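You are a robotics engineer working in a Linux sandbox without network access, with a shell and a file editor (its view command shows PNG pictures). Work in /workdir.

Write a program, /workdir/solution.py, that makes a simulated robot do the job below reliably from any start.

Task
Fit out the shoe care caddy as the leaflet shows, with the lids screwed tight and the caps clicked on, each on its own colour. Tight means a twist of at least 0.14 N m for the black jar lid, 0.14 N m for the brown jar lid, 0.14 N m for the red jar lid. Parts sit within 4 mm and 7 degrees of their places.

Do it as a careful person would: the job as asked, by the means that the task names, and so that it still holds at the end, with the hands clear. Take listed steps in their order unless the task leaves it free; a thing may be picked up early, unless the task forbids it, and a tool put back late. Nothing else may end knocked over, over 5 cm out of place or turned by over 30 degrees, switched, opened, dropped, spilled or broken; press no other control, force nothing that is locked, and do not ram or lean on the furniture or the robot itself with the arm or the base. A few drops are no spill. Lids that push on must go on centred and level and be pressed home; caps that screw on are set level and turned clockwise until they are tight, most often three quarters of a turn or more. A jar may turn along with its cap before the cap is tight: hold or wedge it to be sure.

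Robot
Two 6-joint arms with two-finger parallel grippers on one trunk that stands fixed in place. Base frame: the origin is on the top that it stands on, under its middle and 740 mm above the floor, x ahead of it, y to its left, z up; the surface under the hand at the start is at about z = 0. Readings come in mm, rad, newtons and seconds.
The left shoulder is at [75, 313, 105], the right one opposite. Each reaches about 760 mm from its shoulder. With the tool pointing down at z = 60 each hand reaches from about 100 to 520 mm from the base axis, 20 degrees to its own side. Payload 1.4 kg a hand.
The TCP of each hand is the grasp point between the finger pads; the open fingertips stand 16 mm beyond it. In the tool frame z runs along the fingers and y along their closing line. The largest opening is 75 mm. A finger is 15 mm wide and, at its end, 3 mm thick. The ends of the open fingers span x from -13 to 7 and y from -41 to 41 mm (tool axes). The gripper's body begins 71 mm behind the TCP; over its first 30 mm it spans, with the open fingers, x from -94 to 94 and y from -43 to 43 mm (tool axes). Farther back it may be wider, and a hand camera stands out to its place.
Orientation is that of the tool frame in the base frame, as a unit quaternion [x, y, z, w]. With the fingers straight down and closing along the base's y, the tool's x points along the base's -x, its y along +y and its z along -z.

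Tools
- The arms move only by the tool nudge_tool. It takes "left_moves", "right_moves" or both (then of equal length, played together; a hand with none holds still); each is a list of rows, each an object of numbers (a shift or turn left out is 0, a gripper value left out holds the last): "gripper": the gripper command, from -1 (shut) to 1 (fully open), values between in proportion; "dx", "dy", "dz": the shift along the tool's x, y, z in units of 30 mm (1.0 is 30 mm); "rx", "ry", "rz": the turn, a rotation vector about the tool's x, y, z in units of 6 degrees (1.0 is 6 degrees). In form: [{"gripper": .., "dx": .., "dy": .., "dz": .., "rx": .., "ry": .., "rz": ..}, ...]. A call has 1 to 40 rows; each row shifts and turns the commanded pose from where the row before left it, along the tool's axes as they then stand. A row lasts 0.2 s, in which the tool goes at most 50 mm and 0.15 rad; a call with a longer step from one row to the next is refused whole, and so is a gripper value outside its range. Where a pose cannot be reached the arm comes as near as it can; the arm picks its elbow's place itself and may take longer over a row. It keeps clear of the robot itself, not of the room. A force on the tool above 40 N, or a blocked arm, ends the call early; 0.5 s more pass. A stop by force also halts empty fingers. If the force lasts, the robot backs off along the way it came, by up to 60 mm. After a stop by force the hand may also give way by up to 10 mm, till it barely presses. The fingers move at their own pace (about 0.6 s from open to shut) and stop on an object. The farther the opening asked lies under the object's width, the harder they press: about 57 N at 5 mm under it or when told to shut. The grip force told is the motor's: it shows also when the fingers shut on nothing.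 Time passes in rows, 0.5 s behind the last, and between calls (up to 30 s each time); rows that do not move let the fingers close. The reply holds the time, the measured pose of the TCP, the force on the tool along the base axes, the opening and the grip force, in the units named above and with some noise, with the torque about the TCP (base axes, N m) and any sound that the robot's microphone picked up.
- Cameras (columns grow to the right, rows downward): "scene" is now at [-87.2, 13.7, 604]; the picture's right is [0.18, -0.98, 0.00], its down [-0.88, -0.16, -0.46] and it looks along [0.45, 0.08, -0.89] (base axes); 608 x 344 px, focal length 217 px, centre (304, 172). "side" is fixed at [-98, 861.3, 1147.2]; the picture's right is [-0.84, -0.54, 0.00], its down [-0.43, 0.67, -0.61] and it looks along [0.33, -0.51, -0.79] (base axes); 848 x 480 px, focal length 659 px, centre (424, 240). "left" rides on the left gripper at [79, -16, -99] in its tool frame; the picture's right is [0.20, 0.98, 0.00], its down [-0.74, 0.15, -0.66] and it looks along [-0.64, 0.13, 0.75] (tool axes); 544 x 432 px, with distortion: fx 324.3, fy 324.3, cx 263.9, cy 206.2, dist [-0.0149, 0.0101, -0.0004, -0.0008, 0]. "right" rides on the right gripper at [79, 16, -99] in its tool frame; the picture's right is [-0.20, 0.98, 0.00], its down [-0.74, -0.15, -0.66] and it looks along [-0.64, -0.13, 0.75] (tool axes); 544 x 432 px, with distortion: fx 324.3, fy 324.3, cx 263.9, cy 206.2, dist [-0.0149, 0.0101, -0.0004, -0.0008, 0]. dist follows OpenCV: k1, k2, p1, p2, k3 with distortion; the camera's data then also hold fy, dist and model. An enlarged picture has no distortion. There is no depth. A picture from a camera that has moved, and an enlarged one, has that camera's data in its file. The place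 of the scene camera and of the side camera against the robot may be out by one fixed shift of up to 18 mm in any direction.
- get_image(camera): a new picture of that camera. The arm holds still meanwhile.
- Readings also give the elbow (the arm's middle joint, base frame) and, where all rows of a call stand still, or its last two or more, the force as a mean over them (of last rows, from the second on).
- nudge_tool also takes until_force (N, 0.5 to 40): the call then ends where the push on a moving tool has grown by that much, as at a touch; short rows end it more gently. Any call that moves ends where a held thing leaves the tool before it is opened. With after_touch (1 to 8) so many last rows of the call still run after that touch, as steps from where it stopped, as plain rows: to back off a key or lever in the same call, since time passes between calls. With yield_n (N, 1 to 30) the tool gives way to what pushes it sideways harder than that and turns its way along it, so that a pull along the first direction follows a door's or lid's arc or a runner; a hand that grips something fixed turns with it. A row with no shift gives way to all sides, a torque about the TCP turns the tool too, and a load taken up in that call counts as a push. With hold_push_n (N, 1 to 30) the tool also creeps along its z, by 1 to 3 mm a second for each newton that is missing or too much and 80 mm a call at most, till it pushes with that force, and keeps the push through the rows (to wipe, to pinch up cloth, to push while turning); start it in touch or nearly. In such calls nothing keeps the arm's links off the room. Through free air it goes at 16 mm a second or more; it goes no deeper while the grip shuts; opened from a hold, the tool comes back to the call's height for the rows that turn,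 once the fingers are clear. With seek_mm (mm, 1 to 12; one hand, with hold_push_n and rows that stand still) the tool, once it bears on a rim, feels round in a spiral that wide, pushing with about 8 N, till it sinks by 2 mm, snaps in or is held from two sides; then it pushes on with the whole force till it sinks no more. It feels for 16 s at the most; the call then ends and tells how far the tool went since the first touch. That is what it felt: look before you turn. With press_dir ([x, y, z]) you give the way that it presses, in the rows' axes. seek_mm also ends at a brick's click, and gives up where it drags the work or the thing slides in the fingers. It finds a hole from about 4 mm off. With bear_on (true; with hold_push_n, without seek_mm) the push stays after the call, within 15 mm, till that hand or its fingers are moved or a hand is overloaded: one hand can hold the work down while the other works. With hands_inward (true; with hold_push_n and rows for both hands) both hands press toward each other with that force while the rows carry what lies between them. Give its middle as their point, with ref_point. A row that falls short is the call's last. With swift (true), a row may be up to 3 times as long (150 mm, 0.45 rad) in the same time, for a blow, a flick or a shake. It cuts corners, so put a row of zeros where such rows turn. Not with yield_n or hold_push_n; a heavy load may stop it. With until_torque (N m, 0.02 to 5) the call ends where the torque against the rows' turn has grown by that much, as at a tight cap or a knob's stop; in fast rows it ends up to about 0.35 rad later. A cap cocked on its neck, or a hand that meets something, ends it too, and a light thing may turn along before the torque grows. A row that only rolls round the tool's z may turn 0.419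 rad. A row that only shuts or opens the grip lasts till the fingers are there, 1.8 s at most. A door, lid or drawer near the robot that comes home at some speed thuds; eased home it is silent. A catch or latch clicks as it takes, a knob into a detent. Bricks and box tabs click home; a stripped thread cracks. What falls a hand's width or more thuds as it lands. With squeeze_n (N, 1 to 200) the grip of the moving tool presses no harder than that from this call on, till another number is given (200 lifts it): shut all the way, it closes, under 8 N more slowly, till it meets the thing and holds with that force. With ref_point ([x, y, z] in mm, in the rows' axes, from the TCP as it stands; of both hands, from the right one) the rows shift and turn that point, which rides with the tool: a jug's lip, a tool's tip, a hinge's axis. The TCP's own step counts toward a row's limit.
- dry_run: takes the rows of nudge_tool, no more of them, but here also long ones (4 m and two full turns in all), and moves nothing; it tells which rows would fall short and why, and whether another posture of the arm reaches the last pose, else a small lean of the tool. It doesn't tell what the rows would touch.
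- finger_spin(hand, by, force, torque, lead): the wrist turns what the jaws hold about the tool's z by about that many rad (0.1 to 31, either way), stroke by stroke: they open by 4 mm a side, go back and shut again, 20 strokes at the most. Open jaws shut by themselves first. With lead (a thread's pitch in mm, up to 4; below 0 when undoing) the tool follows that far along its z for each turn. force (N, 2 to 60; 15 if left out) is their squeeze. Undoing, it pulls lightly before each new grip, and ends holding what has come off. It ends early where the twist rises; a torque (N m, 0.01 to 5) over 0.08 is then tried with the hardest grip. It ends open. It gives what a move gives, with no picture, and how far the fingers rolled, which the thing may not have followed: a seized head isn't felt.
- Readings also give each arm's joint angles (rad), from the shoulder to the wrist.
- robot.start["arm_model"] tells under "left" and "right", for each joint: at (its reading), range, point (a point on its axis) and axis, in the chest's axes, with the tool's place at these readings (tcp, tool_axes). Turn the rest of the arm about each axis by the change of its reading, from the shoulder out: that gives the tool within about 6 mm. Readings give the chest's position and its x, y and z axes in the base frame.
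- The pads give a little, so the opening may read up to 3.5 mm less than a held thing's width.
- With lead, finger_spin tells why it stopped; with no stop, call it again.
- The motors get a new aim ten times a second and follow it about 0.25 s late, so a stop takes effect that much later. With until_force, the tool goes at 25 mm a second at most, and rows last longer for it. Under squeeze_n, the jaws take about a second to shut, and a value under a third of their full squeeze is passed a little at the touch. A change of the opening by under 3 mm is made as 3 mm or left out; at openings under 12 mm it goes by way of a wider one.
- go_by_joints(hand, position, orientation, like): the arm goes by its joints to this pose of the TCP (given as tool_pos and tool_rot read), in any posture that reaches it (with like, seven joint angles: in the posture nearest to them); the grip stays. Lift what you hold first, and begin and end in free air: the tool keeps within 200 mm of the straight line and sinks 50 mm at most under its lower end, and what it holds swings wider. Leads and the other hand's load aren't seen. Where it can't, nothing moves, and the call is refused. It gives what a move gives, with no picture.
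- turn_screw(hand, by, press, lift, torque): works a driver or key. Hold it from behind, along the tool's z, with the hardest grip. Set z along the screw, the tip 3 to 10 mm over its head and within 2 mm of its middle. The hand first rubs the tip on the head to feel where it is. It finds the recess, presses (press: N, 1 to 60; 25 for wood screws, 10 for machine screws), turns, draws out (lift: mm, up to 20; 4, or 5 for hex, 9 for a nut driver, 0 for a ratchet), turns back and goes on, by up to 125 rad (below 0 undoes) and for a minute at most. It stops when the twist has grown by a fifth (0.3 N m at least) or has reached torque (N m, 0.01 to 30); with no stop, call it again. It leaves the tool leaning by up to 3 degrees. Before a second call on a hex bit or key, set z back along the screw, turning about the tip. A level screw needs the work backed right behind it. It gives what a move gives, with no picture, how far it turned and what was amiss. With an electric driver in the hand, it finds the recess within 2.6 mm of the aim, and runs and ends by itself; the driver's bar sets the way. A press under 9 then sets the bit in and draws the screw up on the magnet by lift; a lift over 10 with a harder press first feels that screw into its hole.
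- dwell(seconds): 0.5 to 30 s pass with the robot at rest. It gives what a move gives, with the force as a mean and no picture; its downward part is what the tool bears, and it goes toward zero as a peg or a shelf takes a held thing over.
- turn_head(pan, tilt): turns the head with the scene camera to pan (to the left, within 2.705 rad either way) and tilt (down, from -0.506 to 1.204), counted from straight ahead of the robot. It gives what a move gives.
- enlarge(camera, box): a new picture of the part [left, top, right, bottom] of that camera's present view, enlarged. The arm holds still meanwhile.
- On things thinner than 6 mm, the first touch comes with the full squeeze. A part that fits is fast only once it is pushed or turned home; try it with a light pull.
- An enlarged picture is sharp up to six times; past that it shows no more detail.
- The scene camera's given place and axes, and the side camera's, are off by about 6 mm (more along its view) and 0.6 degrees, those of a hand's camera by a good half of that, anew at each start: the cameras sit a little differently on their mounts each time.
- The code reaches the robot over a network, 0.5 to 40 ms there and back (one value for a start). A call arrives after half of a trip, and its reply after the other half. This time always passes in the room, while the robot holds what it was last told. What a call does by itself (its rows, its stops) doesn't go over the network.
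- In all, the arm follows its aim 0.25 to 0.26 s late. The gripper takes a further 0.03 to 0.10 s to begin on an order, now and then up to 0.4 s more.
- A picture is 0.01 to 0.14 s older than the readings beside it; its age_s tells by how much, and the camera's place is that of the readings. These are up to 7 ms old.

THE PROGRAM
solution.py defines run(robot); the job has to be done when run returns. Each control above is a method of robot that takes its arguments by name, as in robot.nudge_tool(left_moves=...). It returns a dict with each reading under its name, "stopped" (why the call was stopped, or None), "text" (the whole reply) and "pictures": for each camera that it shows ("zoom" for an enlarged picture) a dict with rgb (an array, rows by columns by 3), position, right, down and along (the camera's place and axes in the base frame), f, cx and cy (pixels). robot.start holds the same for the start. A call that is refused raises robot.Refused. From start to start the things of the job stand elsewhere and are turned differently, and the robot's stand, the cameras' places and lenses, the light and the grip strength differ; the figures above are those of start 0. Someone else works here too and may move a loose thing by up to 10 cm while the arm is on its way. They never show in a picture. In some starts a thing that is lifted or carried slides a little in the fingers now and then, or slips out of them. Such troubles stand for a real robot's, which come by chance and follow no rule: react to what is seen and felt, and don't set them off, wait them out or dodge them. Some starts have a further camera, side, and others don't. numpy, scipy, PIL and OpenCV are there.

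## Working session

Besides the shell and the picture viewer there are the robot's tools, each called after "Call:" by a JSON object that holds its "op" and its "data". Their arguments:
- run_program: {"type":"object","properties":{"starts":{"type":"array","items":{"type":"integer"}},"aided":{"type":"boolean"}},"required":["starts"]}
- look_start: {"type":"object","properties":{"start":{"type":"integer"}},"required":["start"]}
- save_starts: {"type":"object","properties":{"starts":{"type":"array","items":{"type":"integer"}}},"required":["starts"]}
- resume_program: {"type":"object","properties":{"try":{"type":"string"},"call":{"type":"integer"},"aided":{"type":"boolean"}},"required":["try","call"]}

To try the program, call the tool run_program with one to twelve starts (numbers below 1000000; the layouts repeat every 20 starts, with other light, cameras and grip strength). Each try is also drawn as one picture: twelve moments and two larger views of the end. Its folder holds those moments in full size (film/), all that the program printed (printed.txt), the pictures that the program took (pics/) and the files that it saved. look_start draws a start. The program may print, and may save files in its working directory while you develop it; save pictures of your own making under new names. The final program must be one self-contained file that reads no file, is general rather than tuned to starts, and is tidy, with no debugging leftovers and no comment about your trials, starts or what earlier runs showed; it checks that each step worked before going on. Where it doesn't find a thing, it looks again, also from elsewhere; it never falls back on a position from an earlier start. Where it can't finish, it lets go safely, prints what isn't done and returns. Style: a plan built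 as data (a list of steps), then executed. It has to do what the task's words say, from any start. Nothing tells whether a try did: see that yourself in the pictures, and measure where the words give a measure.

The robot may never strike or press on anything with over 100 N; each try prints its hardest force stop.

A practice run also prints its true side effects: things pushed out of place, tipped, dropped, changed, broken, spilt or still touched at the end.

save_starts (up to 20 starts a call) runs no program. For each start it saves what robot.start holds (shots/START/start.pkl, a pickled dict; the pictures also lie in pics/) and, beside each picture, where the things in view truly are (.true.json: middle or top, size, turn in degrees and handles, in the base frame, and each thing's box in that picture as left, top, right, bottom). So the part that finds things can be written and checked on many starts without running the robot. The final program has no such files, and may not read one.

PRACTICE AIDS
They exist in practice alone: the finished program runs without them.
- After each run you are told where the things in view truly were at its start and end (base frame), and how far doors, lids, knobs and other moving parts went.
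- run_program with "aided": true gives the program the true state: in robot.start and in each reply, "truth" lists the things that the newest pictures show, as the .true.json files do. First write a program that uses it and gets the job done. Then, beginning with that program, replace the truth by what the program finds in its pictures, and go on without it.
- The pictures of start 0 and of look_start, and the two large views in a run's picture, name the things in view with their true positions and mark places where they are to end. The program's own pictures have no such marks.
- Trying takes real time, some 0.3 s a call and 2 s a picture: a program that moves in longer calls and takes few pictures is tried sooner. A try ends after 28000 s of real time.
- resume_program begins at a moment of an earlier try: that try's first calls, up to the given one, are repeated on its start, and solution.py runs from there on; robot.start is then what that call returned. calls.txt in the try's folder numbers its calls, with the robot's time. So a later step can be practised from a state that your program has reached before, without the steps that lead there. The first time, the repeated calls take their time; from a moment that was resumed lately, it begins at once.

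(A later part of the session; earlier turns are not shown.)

```bash
cd /workdir/dev; cat job.py rig.py
```

```text
from handling import *
from itertools import takewhile

# --------------------------------------------------------------------- job

ATTEMPTS, PATIENCE = 7, 900  # the most attempts at one step of the plan, and the seconds after which none is begun


class Job(Handler):
    """Works through the plan, and starts a step afresh when something has gone wrong."""

    def way_on(self, part, aside):
        """The carry for a part that is held, after a change of hands if need be; at worst it is laid down."""
        for _ in range(3):
            leg = self.onward(part, part.parent, part.local, aside)
            if not leg:
                break
            if leg.target:
                return leg
            self.hand_over(part, leg)
        leg = self.leg_to(part, part.parent, part.local, self.lying_sites(part), -1.5)
        if not leg:
            raise Trouble(f"there is no place to put the {part.name}")
        return leg

    def carry(self, part, aside=False):
        """Move a part to its seat, or to a place on the way there."""
        leg = None if isinstance(part.parent, Arm) else self.next_leg(part)
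        if leg:
            self.take(part, leg)
        if not (leg and leg.target):
            leg = self.way_on(part, aside)
        self.bring(part, leg)
        if leg.base is None:
            self.set_down(leg)
        else:
            self.insert(part, leg)
        if part.step.action == "click" and leg.base:
            self.click(part, leg)
        self.release(part, leg)

    def relax(self, arm):
        """Ease off till the hand bears on nothing."""
        for _ in range(3):
            self.glide(arm, arm.frame)
            if np.linalg.norm(arm.force) < 6:
                break
            arm.aimed = forward(arm.hand, strained(arm.hand, arm.q, arm.frame[:3, 3], arm.force))

    def withdraw(self, arm):
        """Take a hand out of where it was at work, with what it holds."""
        if np.abs(arm.q - parking(arm)).max() < 0.2:
            return
        self.relax(arm)
        if arm.load and arm.load.fast:
            cap, arm.load = arm.load, None
            cap.put(shifted(cap.seat, -SNAP * UP), cap.spread(0.5, 0.5), self.things[cap.step.base])
        if not arm.load and 3 < arm.opening < 70 and arm.squeezing:
            self.grip(arm, arm.opening + 2 * NARROW)
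        try:
            self.park(arm)
        except Trouble:
            load, back = arm.load and (arm.load, arm.load.local), arm.frame @ pose([0, 0, -35])
            if not load and awkwardness(arm, arm.joints_for(back)) < np.inf:
                self.glide(arm, back, pace=8)
            self.follow(arm, Planner(arm.load, []).ladder(arm, arm.q, arm.opening, load)[0][1:5], pace=10)
            self.park(arm)

    def review(self, part, closely):
        """See whether things are where they should be, and search for those that aren't."""
        self.wide_view()
        for name in (*NEEDED, "mat"):
            thing = self.things[name]
            if not (thing.known and self.confirm(self.head_view(apply(thing.frame, thing.shape.middle), 600), thing).good):
                log('lost', name)  # dev
                turns = [thing.frame[:3, :3] @ turn for turn in headings(range(-35, 36, 5))]
                self.find_furnishing(thing, thing.frame[:2, 3], 140, turns)
                log('found', name, thing.frame[:3, 3], truth_of(name))  # dev
        free = not (part.fast or isinstance(part.parent, Arm))
        for other in dict.fromkeys([other for other in self.loose() if other.known] + [part] * free):
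            if not (other.known and self.confirm(self.head_view(other.frame[:3, 3], 800), other).good):
                log('missing', other.name, truth_of(other.step.colour or other.name.split()[-1]))  # dev
                self.track_down(other, apply(other.frame, other.shape.middle))
                log('found', other.name, other.known, apply(other.frame, other.shape.middle), other.frame[2, :3])  # dev
            elif closely and other is part and part.parent is None:
                if not self.locate(part, apply(part.frame, part.shape.middle)):
                    self.track_down(part, apply(part.frame, part.shape.middle))

    def install(self, part):
        """Do one step of the plan."""
        base, deadline = self.things[part.step.base], self.clock + PATIENCE
        for attempt in takewhile(lambda _: self.clock < deadline, range(ATTEMPTS)):
            try:
                self.at_work = None
                if attempt or not part.known:
                    for arm in self.arms:
                        self.withdraw(arm)
                    self.review(part, closely=attempt > 1)
                if not part.known:
                    raise Trouble(f"the {part.name} is not to be seen")
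                if isinstance(part.parent, Arm) and attempt % 2 == 0:
                    self.carry(part, aside=True)
                for _ in range(4):
                    if part.parent is not base:
                        self.carry(part)
                if part.parent is not base:
                    raise Trouble(f"the {part.name} doesn't get to its seat")
                if part.step.action == "screw":
                    self.screw(part)
                part.done = True
                checkpoint(self, 'done ' + part.name)  # dev
                return
            except (Trouble, self.robot.Refused) as trouble:
                print(f"{part.name}: {trouble}")
                part.shunned += [self.at_work] if self.at_work else []
                log('TROUBLE', part.name, trouble); checkpoint(self, 'trouble')  # dev
        raise Trouble(f"the {part.name} could not be fitted")

    def let_go(self, arm):
        """Put down what the hand holds: properly or, failing that, as it is on a free part of the table."""
        try:
            self.carry(arm.load, aside=True)
        except (Trouble, self.robot.Refused):
            if arm.load:
                part = arm.load
                ways = [spot[:3, 3] - FOOT[arm.hand] for spot in self.spots(part)] or [np.array([300, 0, 0])]
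                x, y, _ = min(ways, key=lambda way: abs(np.linalg.norm(way) - 350))
                self.go_alone(arm, poised(arm, np.arctan2(y, x), np.hypot(x, y), 200))
                self.glide(arm, shifted(arm.frame, -part.balls(part.frame)[:, 2].min() * UP), 5, until_force=8)
                arm.load = None
                self.grip(arm, arm.opening + 2 * WIDE)
                part.ride(None, part.spread(1, 1))

    def finish(self):
        """Leave the hands empty and clear of the work."""
        for arm in self.arms:
            try:
                if arm.load and not arm.load.fast:
                    self.let_go(arm)
                self.withdraw(arm)
            except (Trouble, self.robot.Refused) as trouble:
                print(trouble)


def run(robot):
    robot = Counted(robot)  # dev
    job = Job(robot)
    try:
        job.survey()
        checkpoint(job, 'survey')  # dev
        for step in PLAN:
            job.install(job.things[step.name])
    except (Trouble, robot.Refused) as trouble:
        print(trouble)
        log('GAVE UP', trouble)  # dev
    job.finish()
    undone = [part.name for part in job.parts() if not part.done]
    print("Not done: " + ", ".join(undone) if undone else "The caddy is fitted out.")
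from planning import *
import re
from devlog import *  # dev

# --------------------------------------------------------------------- rig


class Trouble(Exception):
    """A step did not go as expected."""


class Short(Trouble):
    """An arm could go only a share of its way."""

    def __init__(self, arm, share):
        super().__init__(f"the {arm.hand} arm fell short of its aim")
        self.share = share


def rows_between(poses):
    """The rows of nudge_tool that lead from each pose to the next."""
    twists = [twist_of(a, b) / np.repeat([30.0, deg(6)], 3) for a, b in zip(poses, poses[1:])]
    return [dict(zip(("dx", "dy", "dz", "rx", "ry", "rz"), map(float, twist))) for twist in twists]


def eased(place, pace):
    """Poses along place(0..1) that start and stop gently, at most pace mm apart."""
    probes = [place(share) for share in np.linspace(0, 1, 7)]
    length = 6 * max(max(d, 330 * a) for d, a in map(gap, probes, probes[1:])) / pace
    count = int(np.ceil(length + min(2.0, 0.5 * length) + 1e-6))
    speeds = np.minimum(np.minimum(np.arange(count), np.arange(count)[::-1]) + 1, 3)
    return [place(share) for share in np.cumsum(speeds) / speeds.sum()]


class Rig:
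    """The robot with its cameras, and what is known of the things around it."""

    def __init__(self, robot):
        self.robot, self.belief, self.things = robot, Belief(), {}
        self.arms = [Arm(self.belief, hand) for hand in SIDE]
        self.head = Node(self.belief, np.eye(4), np.zeros((6, 6)))
        self.wide, self.clock = None, 0.0
        self.at_work = None  # the arm and the pose of its tool in the present move
        for arm in self.arms:
            arm.read(robot.start)
            arm.aimed = arm.reading

    def call(self, control, **arguments):
        reply = getattr(self.robot, control)(**arguments)
        self.clock, heard = reply["clock"], reply["text"].partition("heard:")[2].partition("\n")[0]
        for arm in self.arms:
            arm.read(reply)
            if "snap" in heard and arm.load and arm.load.kind is CAP:
                arm.load.fast = True
        log_call(self, control, arguments, reply)  # dev
        return reply

    # ---- moving

    def nudge(self, arm, poses, grip=None, touch=False, **options):
        """One call that leads the arm's reading through these poses; grip is an opening in mm.
        In touch with something, the arm is meant to lag behind its aim."""
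        if poses and np.max(np.divide(gap(arm.aimed, poses[0]), [48, 0.145])) > 1:
            poses = [*eased(lambda share: blend(arm.aimed, poses[0], share), 45), *poses[1:]]
        rows = rows_between([arm.aimed, *poses]) or [{}]
        if grip is not None:
            rows[0]["gripper"] = float(np.clip(grip / 37.5 - 1, -1, 1))
        reply = self.call("nudge_tool", **{arm.hand + "_moves": rows}, **options)
        log_spring(arm, [] if reply["stopped"] else poses)  # dev
        short = re.search(r"out of reach, [^:]*: row (?:\d+, )*(\d+)", reply["text"])
        if reply["stopped"] or "hold_push_n" in options:
            arm.aimed = arm.reading
        elif short and poses:
            arm.aimed = poses[int(short[1]) - 1]
            raise Short(arm, int(short[1]) / len(poses))
        elif poses:
            scatter = 0.3 + max(np.multiply(gap(arm.aimed, poses[-1]), [1, 300])) / 150
            arm.aimed = blend(poses[-1], arm.reading, 0.0 if touch else min(scatter, 1.0))
        for holder in self.arms:
            if holder.load and not holder.load.fills(holder):
                part, holder.load = holder.load, None
                part.put(part.frame, part.spread(10, 10))
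                part.known = False
                raise Trouble(f"the {part.name} slipped out of the fingers")
        return reply

    def follow(self, arm, stations, grip=None, pace=40.0):
        """Pass through these joint angles in free air."""
        poses = []
        for a, b in zip([arm.q, *stations], stations):
            poses += eased(lambda share: forward(arm.hand, a + share * (b - a)), pace)
        for first in range(0, len(poses), 36):
            stopped = self.nudge(arm, poses[first:first + 36], grip)["stopped"]
            if stopped:
                raise Trouble(f"the {arm.hand} arm was stopped on its way: {stopped}")

    def aim(self, arm, tool):
        """What the arm reads when its tool truly has this pose."""
        q = arm.joints_for(tool)
        if slack(q) < -0.02:
            raise Trouble(f"the {arm.hand} arm can't reach there")
        return forward(arm.hand, q)

    def glide(self, arm, tool, pace=12.0, grip=None, **options):
        """Take the tool along a straight line to a pose."""
        start = arm.frame @ inv(arm.reading) @ arm.aimed
        poses = eased(lambda share: self.aim(arm, blend(start, tool, share)), max(pace, gap(start, tool)[0] / 30))
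        return self.nudge(arm, poses, grip, **options)

    def grip(self, arm, opening, **options):
        return self.nudge(arm, [], opening, **options)

    # ---- looking

    def bodies(self, *without):
        """The shapes and poses of all that is known, but for the given things and arms."""
        found = [(thing.shape, thing.frame) for thing in self.things.values() if thing.placed and thing not in without]
        for arm in self.arms:
            found += [] if arm in without else arm.bodies(arm.q, arm.opening)
        return found

    def riders(self, thing):
        """The parts that have been fitted to a thing."""
        return [other for other in self.things.values() if other.done and other.parent is thing]

    def view_of(self, camera, picture):
        view = View(picture, camera.frame)
        view.camera = camera
        balance(view, self.bodies())
        log_view(self, view, picture)  # dev
        return view

    def hand_view(self, arm):
        return self.view_of(arm.camera, self.robot.get_image(camera=arm.hand)["pictures"][arm.hand])

    def wide_view(self):
        self.wide = self.view_of(self.head, self.robot.get_image(camera="scene")["pictures"]["scene"])
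        return self.wide

    def head_view(self, point, focal):
        """An enlarged view from the head around a point in the room."""
        self.wide.frame = self.head.frame
        half = self.wide.size / 2 * self.wide.f / focal
        middle = np.clip(self.wide.project(point), half, self.wide.size - half)
        reply = self.robot.enlarge(camera="scene", box=[*map(float, middle - half), *map(float, middle + half)])
        return self.view_of(self.head, reply["pictures"]["zoom"])

    def fit(self, view, thing, doubt=0.0, within=FAR):
        """Fit a thing in a view, starting from the belief with some more doubt, or within so many mm of it."""
        view.frame, frame, riders = view.camera.frame, thing.frame, self.riders(thing)
        spread, others = self.belief.relative(view.camera, thing)[2] + doubt, self.bodies(thing, *riders)
        spread = np.linalg.inv(np.linalg.inv(spread) + np.linalg.inv(spread_of(within, FAR)))

        def edges_at(place):
            return outline(view, thing.shape, place, others, [(rider.shape, rider.local) for rider in riders])

        points, tangents = edges_at(frame)[:2]
        if len(points) < 8:
            return Fit(frame, np.zeros((6, 6)))
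        scale = view.f * np.mean(1 / np.linalg.norm(apply(frame, points) - view.frame[:3, 3], axis=1))
        if scale > 1.2 * thing.finest:
            view, scale = view.shrunk(scale / thing.finest), thing.finest
        jacobian = edge_geometry(view, frame, points, tangents)[2]
        blur = np.sqrt(np.mean(np.sum(jacobian @ spread * jacobian, 1)))
        fit = align([(view, edges_at)], frame, frame, spread, (5, 3, 2, 2)) if blur < 3.5 else Fit(frame, np.zeros((6, 6)))
        if fit.merit < (0.75 if blur < 2.5 else 0.85) and blur > 1.0:
            searched = search(view, edges_at, frame, spread)
            fit = searched if searched.merit > fit.merit + 0.02 and searched.hits > fit.hits else fit
        fit.good = fit.merit > 0.5 and fit.count >= min(15 + 4 * blur, 150)
        # Neighbouring edges share their errors, so many count little more than a few.
        fit.trust = min(40 / max(fit.count, 40) * 0.5 / (0.25 + (0.25 * scale) ** 2), 1.0)
        log_fit(self, view, thing, fit, blur, spread)  # dev
        return fit

    def accept(self, view, thing, fit):
        """Correct the belief by a fit."""
        self.belief.absorb(view.camera, thing, inv(view.camera.frame) @ fit.frame, fit.information, fit.trust)

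    def sight(self, view, thing, doubt=None):
        """Look for a thing where it should be, and take in what is seen."""
        fit = self.fit(view, thing, 0.0 if doubt is None else doubt)
        if fit.good:
            if doubt is not None:
                thing.loosen(doubt)
            self.accept(view, thing, fit)
        return fit
```

```bash
cd /workdir/dev; cat survey.py
```

```text
from rig import *
from itertools import product

# ------------------------------------------------------------------ survey

def in_axes(frame, spread):
    """A covariance given in the room's axes, in those of a frame."""
    turn = np.kron(np.eye(2), frame[:3, :3].T)
    return turn @ spread @ turn.T


def on_table(thing, frame):
    """The nearest pose flat on the table, and how unsure that is."""
    flat = pose([*frame[:2, 3], 0], rot("z", np.arctan2(frame[1, 0], frame[0, 0])))
    return flat, spread_of([10, 10, 0.2], [0.03, 0.03, 4])


# The things that stand about: name, shape, the middle and the radius of the part
# of the table to search first, and the headings to try.
FURNISHINGS = [
    ("rack", rack_shape(), (420, 400), 200, headings(range(-110, -69, 5))),
    ("caddy", caddy_shape(), (310, 60), 220, headings(range(0, 180, 10))),
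    ("mat", mat_shape(), (330, -230), 200, headings(range(-16, 17, 8))),
    ("low tub", tub_shape(152.4, 82.7, 51.4, 40, (25, 75, 160)), (340, -480), 140, headings(range(-16, 17, 8))),
    ("high tub", tub_shape(145, 115, 103, 95, (185, 115, 135)), (330, 670), 140, headings(range(-12, 13, 6))),
    ("leaflet", leaflet_shape(), (470, 80), 140, headings(range(-6, 7, 6))),
]
TIPPINGS = np.array([expm(deg(angle) * turn[0]) for angle in range(0, 21, 2) for turn in headings(range(0, 360, 15))])
NEEDED = ("caddy", "rack")
TILES = [(x, y) for y in (-280, 50, 380) for x in (390, 215)]  # views from the head that cover the table
SMALL_TILES = [(x, y) for y in range(-380, 500, 210) for x in (400, 220)]  # and from the hands


class Survey(Rig):
    """Finds the things on the table, and finds out how the cameras and arms sit."""

    def travel(self, arm, goal, grip=None):
        """Take the hand and its load to these joint angles, round what is in the way."""
        load = arm.load and (arm.load, arm.load.local)
        planner = Planner(arm.load, self.bodies(arm, arm.load))
        for leeway in (LEEWAY, 8.0):
            stations = planner.way(arm, arm.q, goal, max(arm.opening, grip or 0), load, leeway)
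            if stations:
                return self.follow(arm, stations[1:], grip)
        raise Trouble(f"there is no free way for the {arm.hand} arm")

    def park(self, arm):
        if np.abs(arm.q - parking(arm)).max() > 0.2:
            self.travel(arm, parking(arm))

    def go_alone(self, arm, goal, grip=None):
        """As travel, with the other arm out of the way."""
        for other in self.arms:
            if other is not arm:
                self.park(other)
        self.travel(arm, goal, grip)

    def wake(self):
        """Raise the arms out of the head's view, and see how each camera sits over its fingers."""
        for arm in self.arms:
            self.sight(self.view_of(arm.camera, self.robot.start["pictures"][arm.hand]), arm)
            rungs = Planner(None, []).ladder(arm, arm.q, arm.opening, None)[0]
            self.follow(arm, [*rungs[1:9], poised(arm, arm.q[0], 330, 240), parking(arm)])
        self.call("turn_head", pan=0.0, tilt=1.0)
        picture = self.robot.get_image(camera="scene")["pictures"]["scene"]
        self.head.put(View(picture).told, spread_of(11, 0.6))
        self.wide = self.view_of(self.head, picture)

    def doubt(self, thing):
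        """How a thing may have moved without anybody having taken it away."""
        if isinstance(thing.parent, Arm):
            pads = adjoint(inv(thing.local) @ pose(PAD))
            return pads @ spread_of([3, 0.3, 3], [1.5, 6, 1.5]) @ pads.T
        if thing.parent is self.things["rack"]:
            return thing.spread([1, 1, 0.1], 1.5)
        if thing.parent is not None:
            return thing.spread([1, 1, 0.3], 0.5) if thing.done else thing.spread([2, 2, 1], 3)
        keep = np.diag([1, 1, 1, 1, 1, 0.01 if isinstance(thing, Part) and thing.kind.round else 1])
        return keep @ in_axes(thing.frame, spread_of([6, 6, 0.1], [0.1, 0.1, 4])) @ keep

    def confirm(self, view, thing):
        """Fit a thing where it should be or near there, and take in what is seen."""
        fit = self.fit(view, thing)
        if isinstance(thing, Thing) and fit.count >= 15 and not (fit.good and fit.share > 0.7):
            wider = self.fit(view, thing, self.doubt(thing))
            slid = isinstance(thing.parent, Arm) and thing.tilt_between(wider.frame, thing.frame) > deg(5)
            wider.good &= wider.share > 0.75 and wider.merit > wider.share - 0.02 or not slid
            if wider.good and (not fit.good or wider.share > fit.share + 0.08 and wider.hits > 1.15 * fit.hits):
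                thing.loosen(self.doubt(thing))
                fit = wider
        if fit.good:
            self.accept(view, thing, fit)
        return fit

    def swung(self, part, views):
        """Whether views from two sides agree that a held part has swung in the fingers; if so, take that in."""
        def shares(local):
            part.local = local
            return np.array([self.fit(view, part, doubt / 16).share for view in views])

        doubt, before, hand = self.doubt(part), part.local, inv(part.parent.frame)
        guesses = [hand @ self.fit(view, part, doubt).frame for view in views]
        trials = [(shares(guess), guess) for guess in guesses if part.tilt_between(guess, before) > deg(4)]
        if not trials:
            return False
        best, guess = max(trials, key=lambda trial: trial[0].sum())
        gains = best - shares(before)
        log('   swing', part.name, round(np.degrees(part.tilt_between(guess, before))), best, gains)  # dev
        if gains.min() < 0.04 or gains.sum() < 0.18 or best.sum() < 1.1:
            return False
        part.put(guess, doubt / 4 + spread_of(0.01, 0.001), part.parent)
        for view in views:
            self.sight(view, part)
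        return True

    def look(self, arm, *things):
        return self.examine(self.hand_view(arm), things)

    def examine(self, view, things):
        fits = [self.confirm(view, thing) for thing in things]
        for thing, fit in zip(things, fits):
            if fit.good and self.turn_about(view, thing):
                raise Trouble(f"the {thing.name} is the other way round")
        return fits

    def turn_about(self, view, cap):
        """A cap's outline is the same either way, but its open end is darker inside than on its rim.
        Turn the cap about if the view shows the other end than was thought."""
        if not (isinstance(cap, Part) and cap.kind is CAP and not isinstance(cap.parent, Part)):
            return False
        eye, length, angles = view.camera.frame[:3, 3], cap.shape.high[2], deg(np.arange(0, 360, 10))
        facing = unit(apply(inv(cap.frame), eye) - cap.shape.middle)[2]
        rings = apply(cap.frame, [[(r * np.cos(a), r * np.sin(a), length * (facing > 0)) for a in angles]
                                  for r in (7, 9, 12.7, 13.4, 14.1)])
        view.frame = view.camera.frame
        pixels, reach = view.project(rings), np.linalg.norm(rings - eye, axis=-1)
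        depths = trace(self.bodies(cap), eye, view.rays(pixels.reshape(-1, 2)))[0].reshape(reach.shape)
        seen = (view.inside(pixels) & (depths > reach - 2)).all(0)
        if abs(facing) < 0.35 or seen.sum() < 22 or view.f < 0.7 * reach.mean():
            return False
        light = np.log(view.sample(pixels[:, seen])[..., 2] + 25)
        low, middle = np.percentile(light[2:].max(0) - light[:2].mean(0), [25, 50])
        log('   cap end', cap.name, 'facing %.2f low %.2f middle %.2f' % (facing, low, middle))  # dev
        if not (low > 0.15 if facing > 0 else middle < 0.08):
            return False
        cap.put(cap.local @ cap.end_for_end, cap.spread(1.5, 2), cap.parent)
        return True

    def judge(self, view, thing, frame, settle):
        """Try a thing near a pose: how well it fits the view (0 to 1), and where.
        settle gives the nearest pose in which it can rest, and how unsure that is."""
        score, thing.known = 0.0, True
        for _ in range(2):
            thing.put(*settle(thing, frame))
            fit = self.fit(view, thing, within=3 + thing.shape.radius / 12)
            score, frame = fit.share * colour_fit(view, thing.shape, fit.frame, self.bodies(thing)), fit.frame
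            if fit.count < 15 or score < 0.15:
                break
        thing.known = False
        return score * min(fit.count / (15 + 0.1 * len(thing.shape.points)), 1), frame

    def adopt(self, view, thing, frame, settle):
        """Take a thing as found; where it stands on the table tells nothing about the camera."""
        thing.put(*settle(thing, frame))
        thing.known = True
        fit = self.fit(view, thing, within=3 + thing.shape.radius / 12)
        thing.loosen(in_axes(thing.frame, spread_of([100, 100, 0], 0)))
        self.accept(view, thing, fit)

    def from_hands(self, points, turn=-35, tilt=0):
        """Views of these points from the nearer free hand, each with its point and the radius that it covers."""
        for point in points:
            arm = max((arm for arm in self.arms if not arm.load), key=lambda arm: SIDE[arm.hand] * point[1])
            q = self.overlook(arm, np.array([*point[:2], 20.0]), turn * SIDE[arm.hand], tilt)
            if q is not None:
                self.go_alone(arm, q)
                yield self.hand_view(arm), point, 150

    def spot_furnishing(self, thing, view, middle, radius, axes):
        """Search a view for a large thing around a point; True if it is there."""
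        thing.known, view.frame = False, view.camera.frame
        whole = joined([(thing.shape, np.eye(4)), *((rider.shape, rider.local) for rider in self.riders(thing))])
        frames = scan(view, whole, [pose([*middle, 0], turn) for turn in axes], self.bodies(), radius, 8, 200)
        frames = [frame for frame in frames if frame[0, 3] > 160][:5]
        if frames and view is self.wide:
            view = self.head_view(frames[0][:3, 3] if thing.name == "leaflet" else apply(frames[0], thing.shape.middle), 500)
        if thing.name == "caddy":
            frames += [frame @ pose(rotation=rot("z", np.pi)) for frame in frames]
        trials = [self.judge(view, thing, frame, on_table) for frame in frames]
        log('furnishing', thing.name, [(round(s, 2), f[:2, 3].round()) for s, f in trials])  # dev
        score, frame = max(trials, key=lambda trial: trial[0], default=(0, None))
        if score > (0.25 if thing.name in NEEDED else 0.15):
            self.adopt(view, thing, frame, on_table)
        return thing.known

    def find_furnishing(self, thing, middle, radius, axes):
        """Search for a large thing near a point; if the job needs it, also everywhere and from the hands."""
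        every = headings(range(0, 360, 10))
        if not (self.spot_furnishing(thing, self.wide, middle, radius, axes) or thing.name not in NEEDED
                or self.spot_furnishing(thing, self.wide_view(), (330, 0), 600, every)
                or any(self.spot_furnishing(thing, *sight, every) for sight in self.from_hands([middle, *TILES]))):
            raise Trouble(f"the {thing.name} is not to be seen")

    def grounds(self):
        return [self.things[name] for name in (*NEEDED, "mat") if self.things[name].known]

    def ground_near(self, point):
        return min(self.grounds(), key=lambda ground: np.linalg.norm(apply(ground.frame, ground.shape.middle)[:2] - point[:2]))

    def terrain(self, points):
        """The height of the top under each point, and how far that is from changing."""
        level, margin = np.zeros(len(points)), np.full(len(points), FAR)
        for ground in self.grounds():
            local = apply(inv(ground.frame), points)
            beyond = np.maximum(ground.shape.low - local, local - ground.shape.high)[:, :2].max(1)
            level[beyond < 0], margin = MAT_TOP, np.minimum(margin, np.abs(beyond))
        return level, margin

    def rests(self, part, frame):
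        """The poses near this one in which a loose part can rest: flat, or tipped over a mat's edge."""
        axes = min((a for attitude, _ in part.attitudes() for a in attitude), key=lambda a: -a[2] @ frame[2, :3])
        if part.kind.round and abs(axes[2, 2]) < 0.5:
            flat = rot("z", np.arctan2(frame[0, 2], -frame[1, 2])) @ rot("x", np.pi / 2)
        else:
            sine = np.cross(frame[:3, :3] @ axes[2], UP)
            flat = expm(unit(sine) * np.arcsin(np.linalg.norm(sine))) @ frame[:3, :3]
        middle = apply(frame, part.shape.middle) * [1, 1, 0]
        points = (np.vstack([part.shape.points, part.skin]) - part.shape.middle) @ flat.T
        heights = (self.terrain(middle + points)[0] - TIPPINGS[:, 2] @ points.T).max(1)
        found = []
        for off_centre in ((0, 0), (5, 0), (-5, 0), (0, 5), (0, -5)):
            k = np.argmin(heights + TIPPINGS[:, 2, :2] @ off_centre + 6 * np.arccos(TIPPINGS[:, 2, 2]) * (part.kind is not LID))
            rest = pose(middle + heights[k] * UP, TIPPINGS[k] @ flat) @ pose(-part.shape.middle)
            found += [rest] if all(part.tilt_between(rest, other) > deg(6) for other in found) else []
        return found

    def settled(self, part, frame):
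        """The nearest pose in which a part can rest, and how unsure that is."""
        rest = min(self.rests(part, frame), key=lambda rest: part.tilt_between(rest, frame))
        level = self.terrain(apply(rest, part.skin))[0]
        flat = np.ptp(level) == 0 or np.abs(rest[2, :3]).max() > 0.9999
        room = spread_of([5, 5, 0.3], [0.1, 0.1, 8]) if flat else spread_of([5, 5, 1], [2.5, 2.5, 8])
        keep = np.diag([1, 1, 1, 1, 1, 0.01 if part.kind.round else 1])
        return rest, keep @ in_axes(rest, room) @ keep + spread_of(0.01, 0.001)

    def guess(self, part, view, middle, radius):
        """Poses around a point in which a view may show a loose part, with their scores."""
        view.frame, guesses, rivals = view.camera.frame, [], self.bodies()
        for attitude, chance in part.attitudes():
            frames = [part.resting(np.array(middle[:2]), axes, MAT_TOP / 2) for axes in attitude]
            free = [frame for frame in scan(view, part.shape, frames, rivals, radius, 4, 20)
                    if view.inside(view.project(apply(frame, part.skin))).all()
                    and clearances(part.balls(frame), rivals).min() > -7]
            for rest in [rest for frame in free[:3] for rest in self.rests(part, frame)]:
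                score, frame = self.judge(view, part, rest, self.settled)
                score *= clearances(part.balls(frame), rivals).min() > -7
                log('   spot', part.name, f'{score:.2f}', frame[:3, 3], frame[2, :3])  # dev
                guesses.append((score * chance, frame, view))
            if any(score > (0.8 if part.kind in (BOTTLE, CAP) else 0.5) for score, *_ in guesses):
                break
        return guesses

    def spot(self, part, sights):
        """Search views for a loose part; True if it is there."""
        part.known, guesses = False, []
        for sight in sights:
            guesses = sorted(guesses + self.guess(part, *sight), key=lambda guess: -guess[0])
            if guesses and guesses[0][0] > 0.62:
                break
        if guesses and guesses[0][0] > 0.36:
            best, frame, view = guesses[0]
            self.adopt(view, part, frame, self.settled)
            part.guesses = []
            for score, frame, _ in guesses:
                guess = inv(part.frame) @ frame
                if score > 0.6 * best and all(part.differs(guess, other) for _, other in part.guesses):
                    part.guesses.append((score, guess))
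        return part.known

    def second_opinion(self, view, part):
        """Choose among the guesses at a part's pose by another view; gives how well that bears the choice out."""
        if self.fit(view, part).count < 40:
            return float(len(part.guesses) == 1)
        trials = [(score, *self.judge(view, part, frame, self.settled))
                  for score, frame in [(score, part.frame @ guess) for score, guess in part.guesses]]
        log('   opinion', part.name, [(round(a, 2), round(b, 2), f[2, :3]) for a, b, f in trials])  # dev
        _, score, frame = max(trials, key=lambda trial: trial[0] + trial[1])
        if score > 0.25:
            self.adopt(view, part, frame, self.settled)
            self.turn_about(view, part)
            part.guesses = [(score, np.eye(4))]
        return score

    def search_by_head(self, parts, points):
        """Search around these points for those of the parts that aren't known."""
        missing = [part for part in parts if not part.known]
        sights = [(self.head_view([*point[:2], 20], 650), point, 260) for point in points if missing]
        for part in missing:
            self.spot(part, sights)

    def search_by_hands(self, parts, points):
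        for point in points:
            missing = [part for part in parts if not part.known]
            for sight, part in product(self.from_hands([point] if missing else []), missing):
                self.spot(part, [sight])

    def clues(self, view, part, point):
        self.confirm(view, self.ground_near(point))
        view.frame = view.camera.frame
        return Clues(view, part.shape, self.bodies(part), np.array([*point[:2], 20]))

    def hunt(self, part, clues, point, radius):
        """The distinct poses around a point in which these views may show a part, with their scores."""
        flat, found = [axes for attitude, _ in part.attitudes() for axes in attitude * (24 // len(attitude))], []
        for score, frame in Hunt(part.shape, self.bodies(part, *self.arms), point, radius).best(clues, flat):
            found += [(score, frame)] if all(part.differs(frame, other) for _, other in found) else []
        log('   hunt', part.name, [(round(s, 2), apply(f, part.shape.middle).round(), f[2, :3]) for s, f in found[:4]])  # dev
        return found

    def weigh(self, part, clues, frame):
        """Fit a part's edges in several views at once: how well that goes (0 to 1), and where."""
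        sights = [(clue.view, clue.edges_at) for clue in clues]
        middle = adjoint(pose(part.shape.middle))
        frame = align(sights, frame, frame, middle @ part.spread(3, 5) @ middle.T, (8, 6, 5, 4, 3, 3)).frame
        fits = [align([sight], frame, frame, part.spread(0.2, 0.1), (3, 2)) for sight in sights]
        scores = [fit.share * colour_fit(clue.view, part.shape, fit.frame, clue.bodies) for fit, clue in zip(fits, clues)]
        score = np.dot(scores, [fit.count for fit in fits]) / (sum(fit.count for fit in fits) + 15)
        log('   weigh', part.name, round(score, 2), apply(frame, part.shape.middle), frame[2, :3], [(round(f.share, 2), f.count) for f in fits])  # dev
        return score, frame

    def locate(self, part, point):
        """Find out from the head and from two sides how a part lies that is near a point; True if it is there."""
        axis, point = part.frame[:3, 2] * part.known, np.array([*point[:2], 20])
        part.known = False
        for arm in self.arms:
            self.park(arm)
        clues = [self.clues(self.head_view(point, 750), part, point)]
        for turn, tilt in ((-45, 0), (45, -25)):
            clues += [self.clues(view, part, point) for view, *_ in self.from_hands([point], turn, tilt)]
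        found = self.hunt(part, clues, point, 70 + part.shape.radius)
        frames = [frame for score, frame in found[:5] if score > 0.7 * found[0][0]]
        frames += [rest for frame in frames[:2] for rest in self.rests(part, frame)[:1] if part.tilt_between(rest, frame) < 0.5]
        score, frame = max((self.weigh(part, clues, frame) for frame in frames), key=lambda entry: entry[0], default=(0, None))
        if score > 0.3:
            if part.kind is CAP and frame[:3, 2] @ axis < -0.8:
                frame = frame @ part.end_for_end
            rest, spread = self.settled(part, frame)
            points = part.skin * ([0, 0, 1] if part.kind.round else 1)
            flat = np.abs(apply(rest, points) - apply(frame, points))[:, 2].mean() < 2.5
            flat &= part.tilt_between(rest, frame) < deg(7)
            part.put(*(rest, spread) if flat else (frame, part.spread(1.2, 1.5)))
            part.known, part.guesses = True, [(score, np.eye(4))]
            for clue in clues:
                self.turn_about(clue.view, part)
            log('   located', part.name, 'flat', flat, round(score, 2))  # dev
        return part.known

    def track_down(self, part, last):
        """Search for a part that is no longer where it was: near there first, and then everywhere."""
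        part.known, tried = False, []
        for points in ([last], TILES):
            for arm in self.arms:
                self.park(arm)
            leads = [lead for point in points for lead in self.hunt(
                part, [self.clues(self.head_view([*point[:2], 20], 600), part, point)], point, 260)[:3]]
            leads.sort(key=lambda lead: -lead[0])
            for score, frame in leads[:6]:
                point = apply(frame, part.shape.middle)
                if score > max(0.15, 0.5 * leads[0][0]) and all(np.linalg.norm(point - other) > 70 for other in tried):
                    tried.append(point)
                    if self.locate(part, point):
                        return
        self.search_by_hands([part], [last, *SMALL_TILES])

    def overlook(self, arm, point, turn, tilt):
        """Joint angles at which the hand's camera looks at a point from well above, best past the fingers."""
        away, options = point[:2] - FOOT[arm.hand][:2], []
        for swerve, extra, aside, distance in product((0, -0.5), range(-30, 41, 10), (12, 2, -8), range(290, 480, 45)):
            axes = tool_axes(np.arctan2(away[1], away[0]) + deg(turn) * (1 + swerve), deg(tilt + extra))
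            camera = pose(rotation=axes) @ arm.camera.local @ pose(rotation=rot("x", deg(aside)))
            q = arm.joints_for(pose(point - distance * camera[:3, 2] - camera[:3, 3], axes))
            options.append((awkwardness(arm, q) - swerve + abs(extra) / 20 - aside / 12 + distance / 200, q))
        bodies = [*self.bodies(arm), (STAND, np.eye(4))]
        return next((q for cost, q in sorted(options, key=lambda entry: entry[0])
                     if cost < np.inf and clearances(arm_skin(arm, q, 75), bodies).min() > 45), None)

    def calibrate(self, arm):
        """Look at known things from a few postures, which shows how the arm's readings are off."""
        own = self.things["rack" if arm.hand == "left" else "mat"]
        caddy = self.things["caddy"]
        for thing, turn, tilt in ((own, 0, 0), (caddy, 30, -10), (caddy, -30, 10)):
            q = self.overlook(arm, apply(thing.frame, thing.shape.middle), turn, tilt) if thing.known else None
            if q is not None:
                self.go_alone(arm, q)
                view = self.hand_view(arm)
                self.sight(view, arm)
                for other in sorted(self.grounds(), key=lambda other: other is not thing):
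                    self.sight(view, other)
                log('arm', arm.hand, np.degrees(arm.errors[:9]), arm.errors[9:12])  # dev

    def inspect(self, parts):
        """Take a second look at loose parts from the hands, and search for those that aren't there."""
        seen, doubtful = [part for part in parts if part.known], []
        while seen:
            group = [part for part in seen if gap(part.frame, seen[0].frame)[0] < 150]
            for view, point, _ in self.from_hands([np.mean([part.frame[:2, 3] for part in group], 0)]):
                self.confirm(view, self.ground_near(point))
                for part in group:
                    if self.second_opinion(view, part) < 0.42 and part.kind in (BOTTLE, CAP):
                        doubtful.append(part)
                    elif not part.known:
                        log('doubted', part.name, part.frame[:3, 3], part.frame[2, :3])  # dev
                        self.spot(part, [(view, part.frame[:2, 3], 60)])
            seen = [part for part in seen if part not in group]
        for part in doubtful:
            self.locate(part, apply(part.frame, part.shape.middle))
        self.search_by_hands(parts, SMALL_TILES)
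        self.search_by_head(parts, TILES)

    def parts(self):
        return [self.things[step.name] for step in PLAN]

    def loose(self):
        """The parts that lie about, the large ones first."""
        return sorted((part for part in self.parts() if part.parent is None), key=lambda part: -np.prod(part.shape.high))

    def survey(self):
        for name, shape, *_ in FURNISHINGS:
            self.things[name] = Thing(self.belief, name, shape)
        for step in PLAN:
            part = self.things[step.name] = Part(self.belief, step)
            if step.racked:
                part.put(pose([*step.racked, MAT_TOP]), part.spread([0.6, 0.4, 0.2], 0.5), self.things["rack"])
                part.known = True
        self.wake()
        for name, _, *where in FURNISHINGS:
            self.find_furnishing(self.things[name], *where)
        self.search_by_head(self.loose(), TILES)
        for arm in self.arms:
            self.calibrate(arm)
        self.inspect(self.loose())
```

```bash
cd /workdir/dev; cat kin.py; cat w5.py; cat lf; cat offl.py
```

```text
import cv2
import numpy as np
from scipy.spatial.transform import Rotation

# ---------------------------------------------------------------- geometry

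def rot(axis, angle):
    c, s = np.cos(angle), np.sin(angle)
    if axis == "x":
        return np.array([[1, 0, 0], [0, c, -s], [0, s, c]])
    if axis == "y":
        return np.array([[c, 0, s], [0, 1, 0], [-s, 0, c]])
    return np.array([[c, -s, 0], [s, c, 0], [0, 0, 1]])


def expm(vector):
    return cv2.Rodrigues(np.array(vector, float))[0]


def logm(matrix):
    return Rotation.from_matrix(matrix[:3, :3]).as_rotvec()


def pose(position=(0, 0, 0), rotation=None):
    out = np.eye(4)
    out[:3, 3] = position
    if rotation is not None:
        out[:3, :3] = rotation
    return out


def inv(frame):
    return pose(-frame[:3, :3].T @ frame[:3, 3], frame[:3, :3].T)


def apply(frame, points):
    return np.asarray(points, float) @ frame[:3, :3].T + frame[:3, 3]


def shifted(frame, shift):
    return pose(frame[:3, 3] + shift, frame[:3, :3])


def unit(vector):
    vector = np.asarray(vector, float)
    return vector / (np.linalg.norm(vector, axis=-1, keepdims=True) + 1e-12)


def wrap(angle):
    return (angle + np.pi) % (2 * np.pi) - np.pi


def blend(a, b, share):
    return pose(a[:3, 3] + share * (b[:3, 3] - a[:3, 3]),
                a[:3, :3] @ expm(share * logm(a[:3, :3].T @ b[:3, :3])))


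def gap(a, b):
    """Distance (mm) and angle (rad) between two poses."""
    return np.linalg.norm(a[:3, 3] - b[:3, 3]), np.linalg.norm(logm(a[:3, :3].T @ b[:3, :3]))


DOWN = np.diag([-1.0, 1.0, -1.0])
UP = np.array([0.0, 0.0, 1.0])
deg = np.radians


def headings(angles):
    return [rot("z", deg(angle)) for angle in angles]


def tool_axes(heading, tilt=0.0, lean=0.0):
    """Fingers down; the camera looks toward heading and the fingers tilt that way."""
    return rot("z", heading) @ rot("x", lean) @ rot("y", -tilt) @ DOWN


# -------------------------------------------------------------- kinematics
# Joints: swing, shoulder, elbow, wrist pitch, wrist lean, roll, all with the
# same sense on both arms.

SIDE = {"left": 1.0, "right": -1.0}
FOOT = {hand: np.array([60.0, 300.0 * side, 105.0]) for hand, side in SIDE.items()}
UPPER, FORE, FORE_BEND, WRIST = 264.0, np.hypot(245.0, 60.0), np.arctan2(60.0, 245.0), 74.0
TOOL = np.array([44.0, 0.0, 166.3])
LOW = np.array([-2.4, -1.5, 0.33, -1.5, -1.45, -2.03])
HIGH = np.array([2.4, 2.0, 3.0, 1.52, 1.45, 2.03])
STIFFNESS = np.array([200.0, 260.0, 280.0, 11.5, 9.5, 8.0])  # N m a radian


def joints_of(hand, reading):
    q, s = reading, SIDE[hand]
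    return np.array([-s * q[0], q[1], q[3], q[4], s * (q[5] - np.pi / 2), s * q[6]])


def chain(hand, q):
    """Tool pose, with a point on each joint's axis and those axes."""
    swing = rot("z", q[0])
    shoulder = FOOT[hand] + 20.0 * swing[:, 0]
    elbow = shoulder + UPPER * swing @ rot("y", q[1])[:, 2]
    knuckle = elbow + FORE * swing @ rot("y", q[1] + q[2] - FORE_BEND)[:, 2]
    pitched = swing @ rot("y", q[1] + q[2] + q[3] - np.pi)
    wrist = knuckle - WRIST * pitched[:, 2]
    leaned = pitched @ rot("x", q[4])
    axes = leaned @ rot("z", q[5]) @ DOWN
    points = np.array([FOOT[hand], shoulder, elbow, knuckle, wrist, wrist])
    spins = np.array([UP, swing[:, 1], swing[:, 1], swing[:, 1], pitched[:, 0], leaned[:, 2]])
    return pose(wrist + axes @ TOOL, axes), points, spins


def forward(hand, q):
    return chain(hand, q)[0]


def inverse(hand, tool):
    """Joint angles for a tool pose, or None when it is too far away."""
    wrist = tool[:3, 3] - tool[:3, :3] @ TOOL - FOOT[hand]
    swing = np.arctan2(wrist[1], wrist[0])
    m = rot("z", -swing) @ tool[:3, :3] @ DOWN
    pitch = np.arctan2(m[0, 2], m[2, 2])
    lean = -np.arcsin(np.clip(m[1, 2], -1, 1))
    roll = np.arctan2(m[1, 0], m[1, 1])
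    r = np.hypot(wrist[0], wrist[1]) - 20.0 + WRIST * np.sin(pitch)
    z = wrist[2] + WRIST * np.cos(pitch)
    cosine = (r * r + z * z - UPPER ** 2 - FORE ** 2) / (2 * UPPER * FORE)
    if abs(cosine) > 1:
        return None
    bend = np.arccos(cosine)
    shoulder = np.arctan2(r, z) - np.arctan2(FORE * np.sin(bend), UPPER + FORE * cosine)
    elbow = bend + FORE_BEND
    return np.array([swing, shoulder, elbow, pitch + np.pi - shoulder - elbow, lean, roll])


def strained(hand, q, point, force):
    """The command at which the soft joints rest at q while this force (N) bears on a point of the tool."""
    _, points, spins = chain(hand, q)
    return q - np.sum(spins * np.cross(point - points, force), 1) / 1000 / STIFFNESS


def slack(q):
    """How far the joints are from their limits (below 0: out of reach)."""
    return -1.0 if q is None else float(min((q - LOW).min(), (HIGH - q).min()))
from job import *
import pickle,glob,re
out=pickle.load(open(sorted(glob.glob('/workdir/runs/*/dry.pkl'))[-1],'rb'))
ok=[];bad=[]
for hand,line,text in out:
    m=re.search(r'fall short: row (\d+)[^(]*\(row \d+: ([^;]*);',text)
    k=int(m[1])-1 if m else len(line)
    ok+=[(hand,p) for p in line[:k]]
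    if m and k>0: bad.append((hand,line[k],k))
def balls(hand,p):
    q=inverse(hand,p); tool,pts,sp=chain(hand,q); s=SIDE[hand]
    B={'cam':apply(p,[79,-16*s,-119]),'lens':apply(p,[79,-16*s,-99]),'body':apply(p,[-36,0,-54]),'body2':apply(p,[-44,0,-83]),'wrist':pts[4],'motor':pts[4]+55*sp[4],'motor-':pts[4]-55*sp[4],'knuckle':pts[3],'elbow':pts[2],'fore':(pts[2]+pts[3])/2,'upper':(pts[1]+pts[2])/2,'tcp':p[:3,3]}
    return B
def seg(b,a,c):
    a,c=np.array(a,float),np.array(c,float); t=np.clip((b-a)@(c-a)/((c-a)@(c-a)),0,1); return np.linalg.norm(b-a-t*(c-a))
def boxd(b,lo,hi): return np.linalg.norm(np.maximum(np.maximum(np.array(lo)-b,b-np.array(hi)),0))
OB={'col':lambda b:seg(b,(60,300,0),(60,300,105)),'plate':lambda b:boxd(b,(15,195,0),(105,405,10)),'trunk':lambda b:seg(b,(-20,0,0),(-20,0,300)),'bar':lambda b:seg(b,(60,220,10),(60,380,10))}
def feat(hand,p): return {(n,o):f(b) for n,b in balls(hand,p).items() for o,f in OB.items()}
F=[feat(h,p) for h,p in ok if h=='right']; FL=[feat(h,p) for h,p in ok if h=='left']
lim={k:min(f[k] for f in F) for k in F[0]}; limL={k:min(f[k] for f in FL) for k in F[0]}
print({k:(round(v),round(limL[k])) for k,v in lim.items() if v<200})
for h,p,k in bad:
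    if h!='right' or k<8: continue
    f=feat(h,p); e=sorted((f[k]-min(lim[k],limL[k]),k) for k in f)[:3]; e2=sorted((f[k]-lim[k],k) for k in f)[:2]
    print(p[:3,3].round(),[(round(a),k,round(f[k])) for a,k in e],'|',[(round(a),k) for a,k in e2])
for r in ('047_start56','047_start58'):
    f=open(f'/workdir/runs/{r}/spring.pkl','rb'); L=[]
    while True:
        try: L.append(pickle.load(f))
        except EOFError: break
    for hand,qc,qa,Fo,M in L[-12:-7]+L[-1:]:
        for nm,q in (('cmd',qc),('act',qa)):
            f=feat(hand,forward(hand,q)); e=sorted((f[k]-min(lim[k],limL[k]),k) for k in f)[:3]
            print(r[4:],nm,(balls(hand,forward(hand,q))['cam']-[60,300,0]).round(),[(round(a),k,round(f[k])) for a,k in e])
#!/bin/bash
# lf run from to [width]: compact log between call numbers, without fits
awk -v a=$2 -v b=$3 '/^#[0-9]+/{n=substr($1,2)+0} /^view/{n=substr($3,2)+0} n>=a&&n<=b' /workdir/runs/$1/log.txt | sed -E 's/ +/ /g; s/\[ /[/g; s/ \]/]/g; s/ cpu=[0-9]+ wall=[0-9]+//; s/ nudge//; s/np.float64//g; s/ ff=[0-9.]+//; s/ t=[0-9.]+//; s/ chi [0-9.]+//' | grep -vE "${X:-^ fit|^view|^ spot|^ hunt|^ weigh}" | cut -c1-${4:-170}
from vv import *
from job import *
import devlog
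class R:
    def __init__(s,st=12): s.start=pickle.load(open(f'/workdir/shots/{st}/start.pkl','rb'))
def job_at(run,call):
    return refresh(restore(R(),run,call))
```

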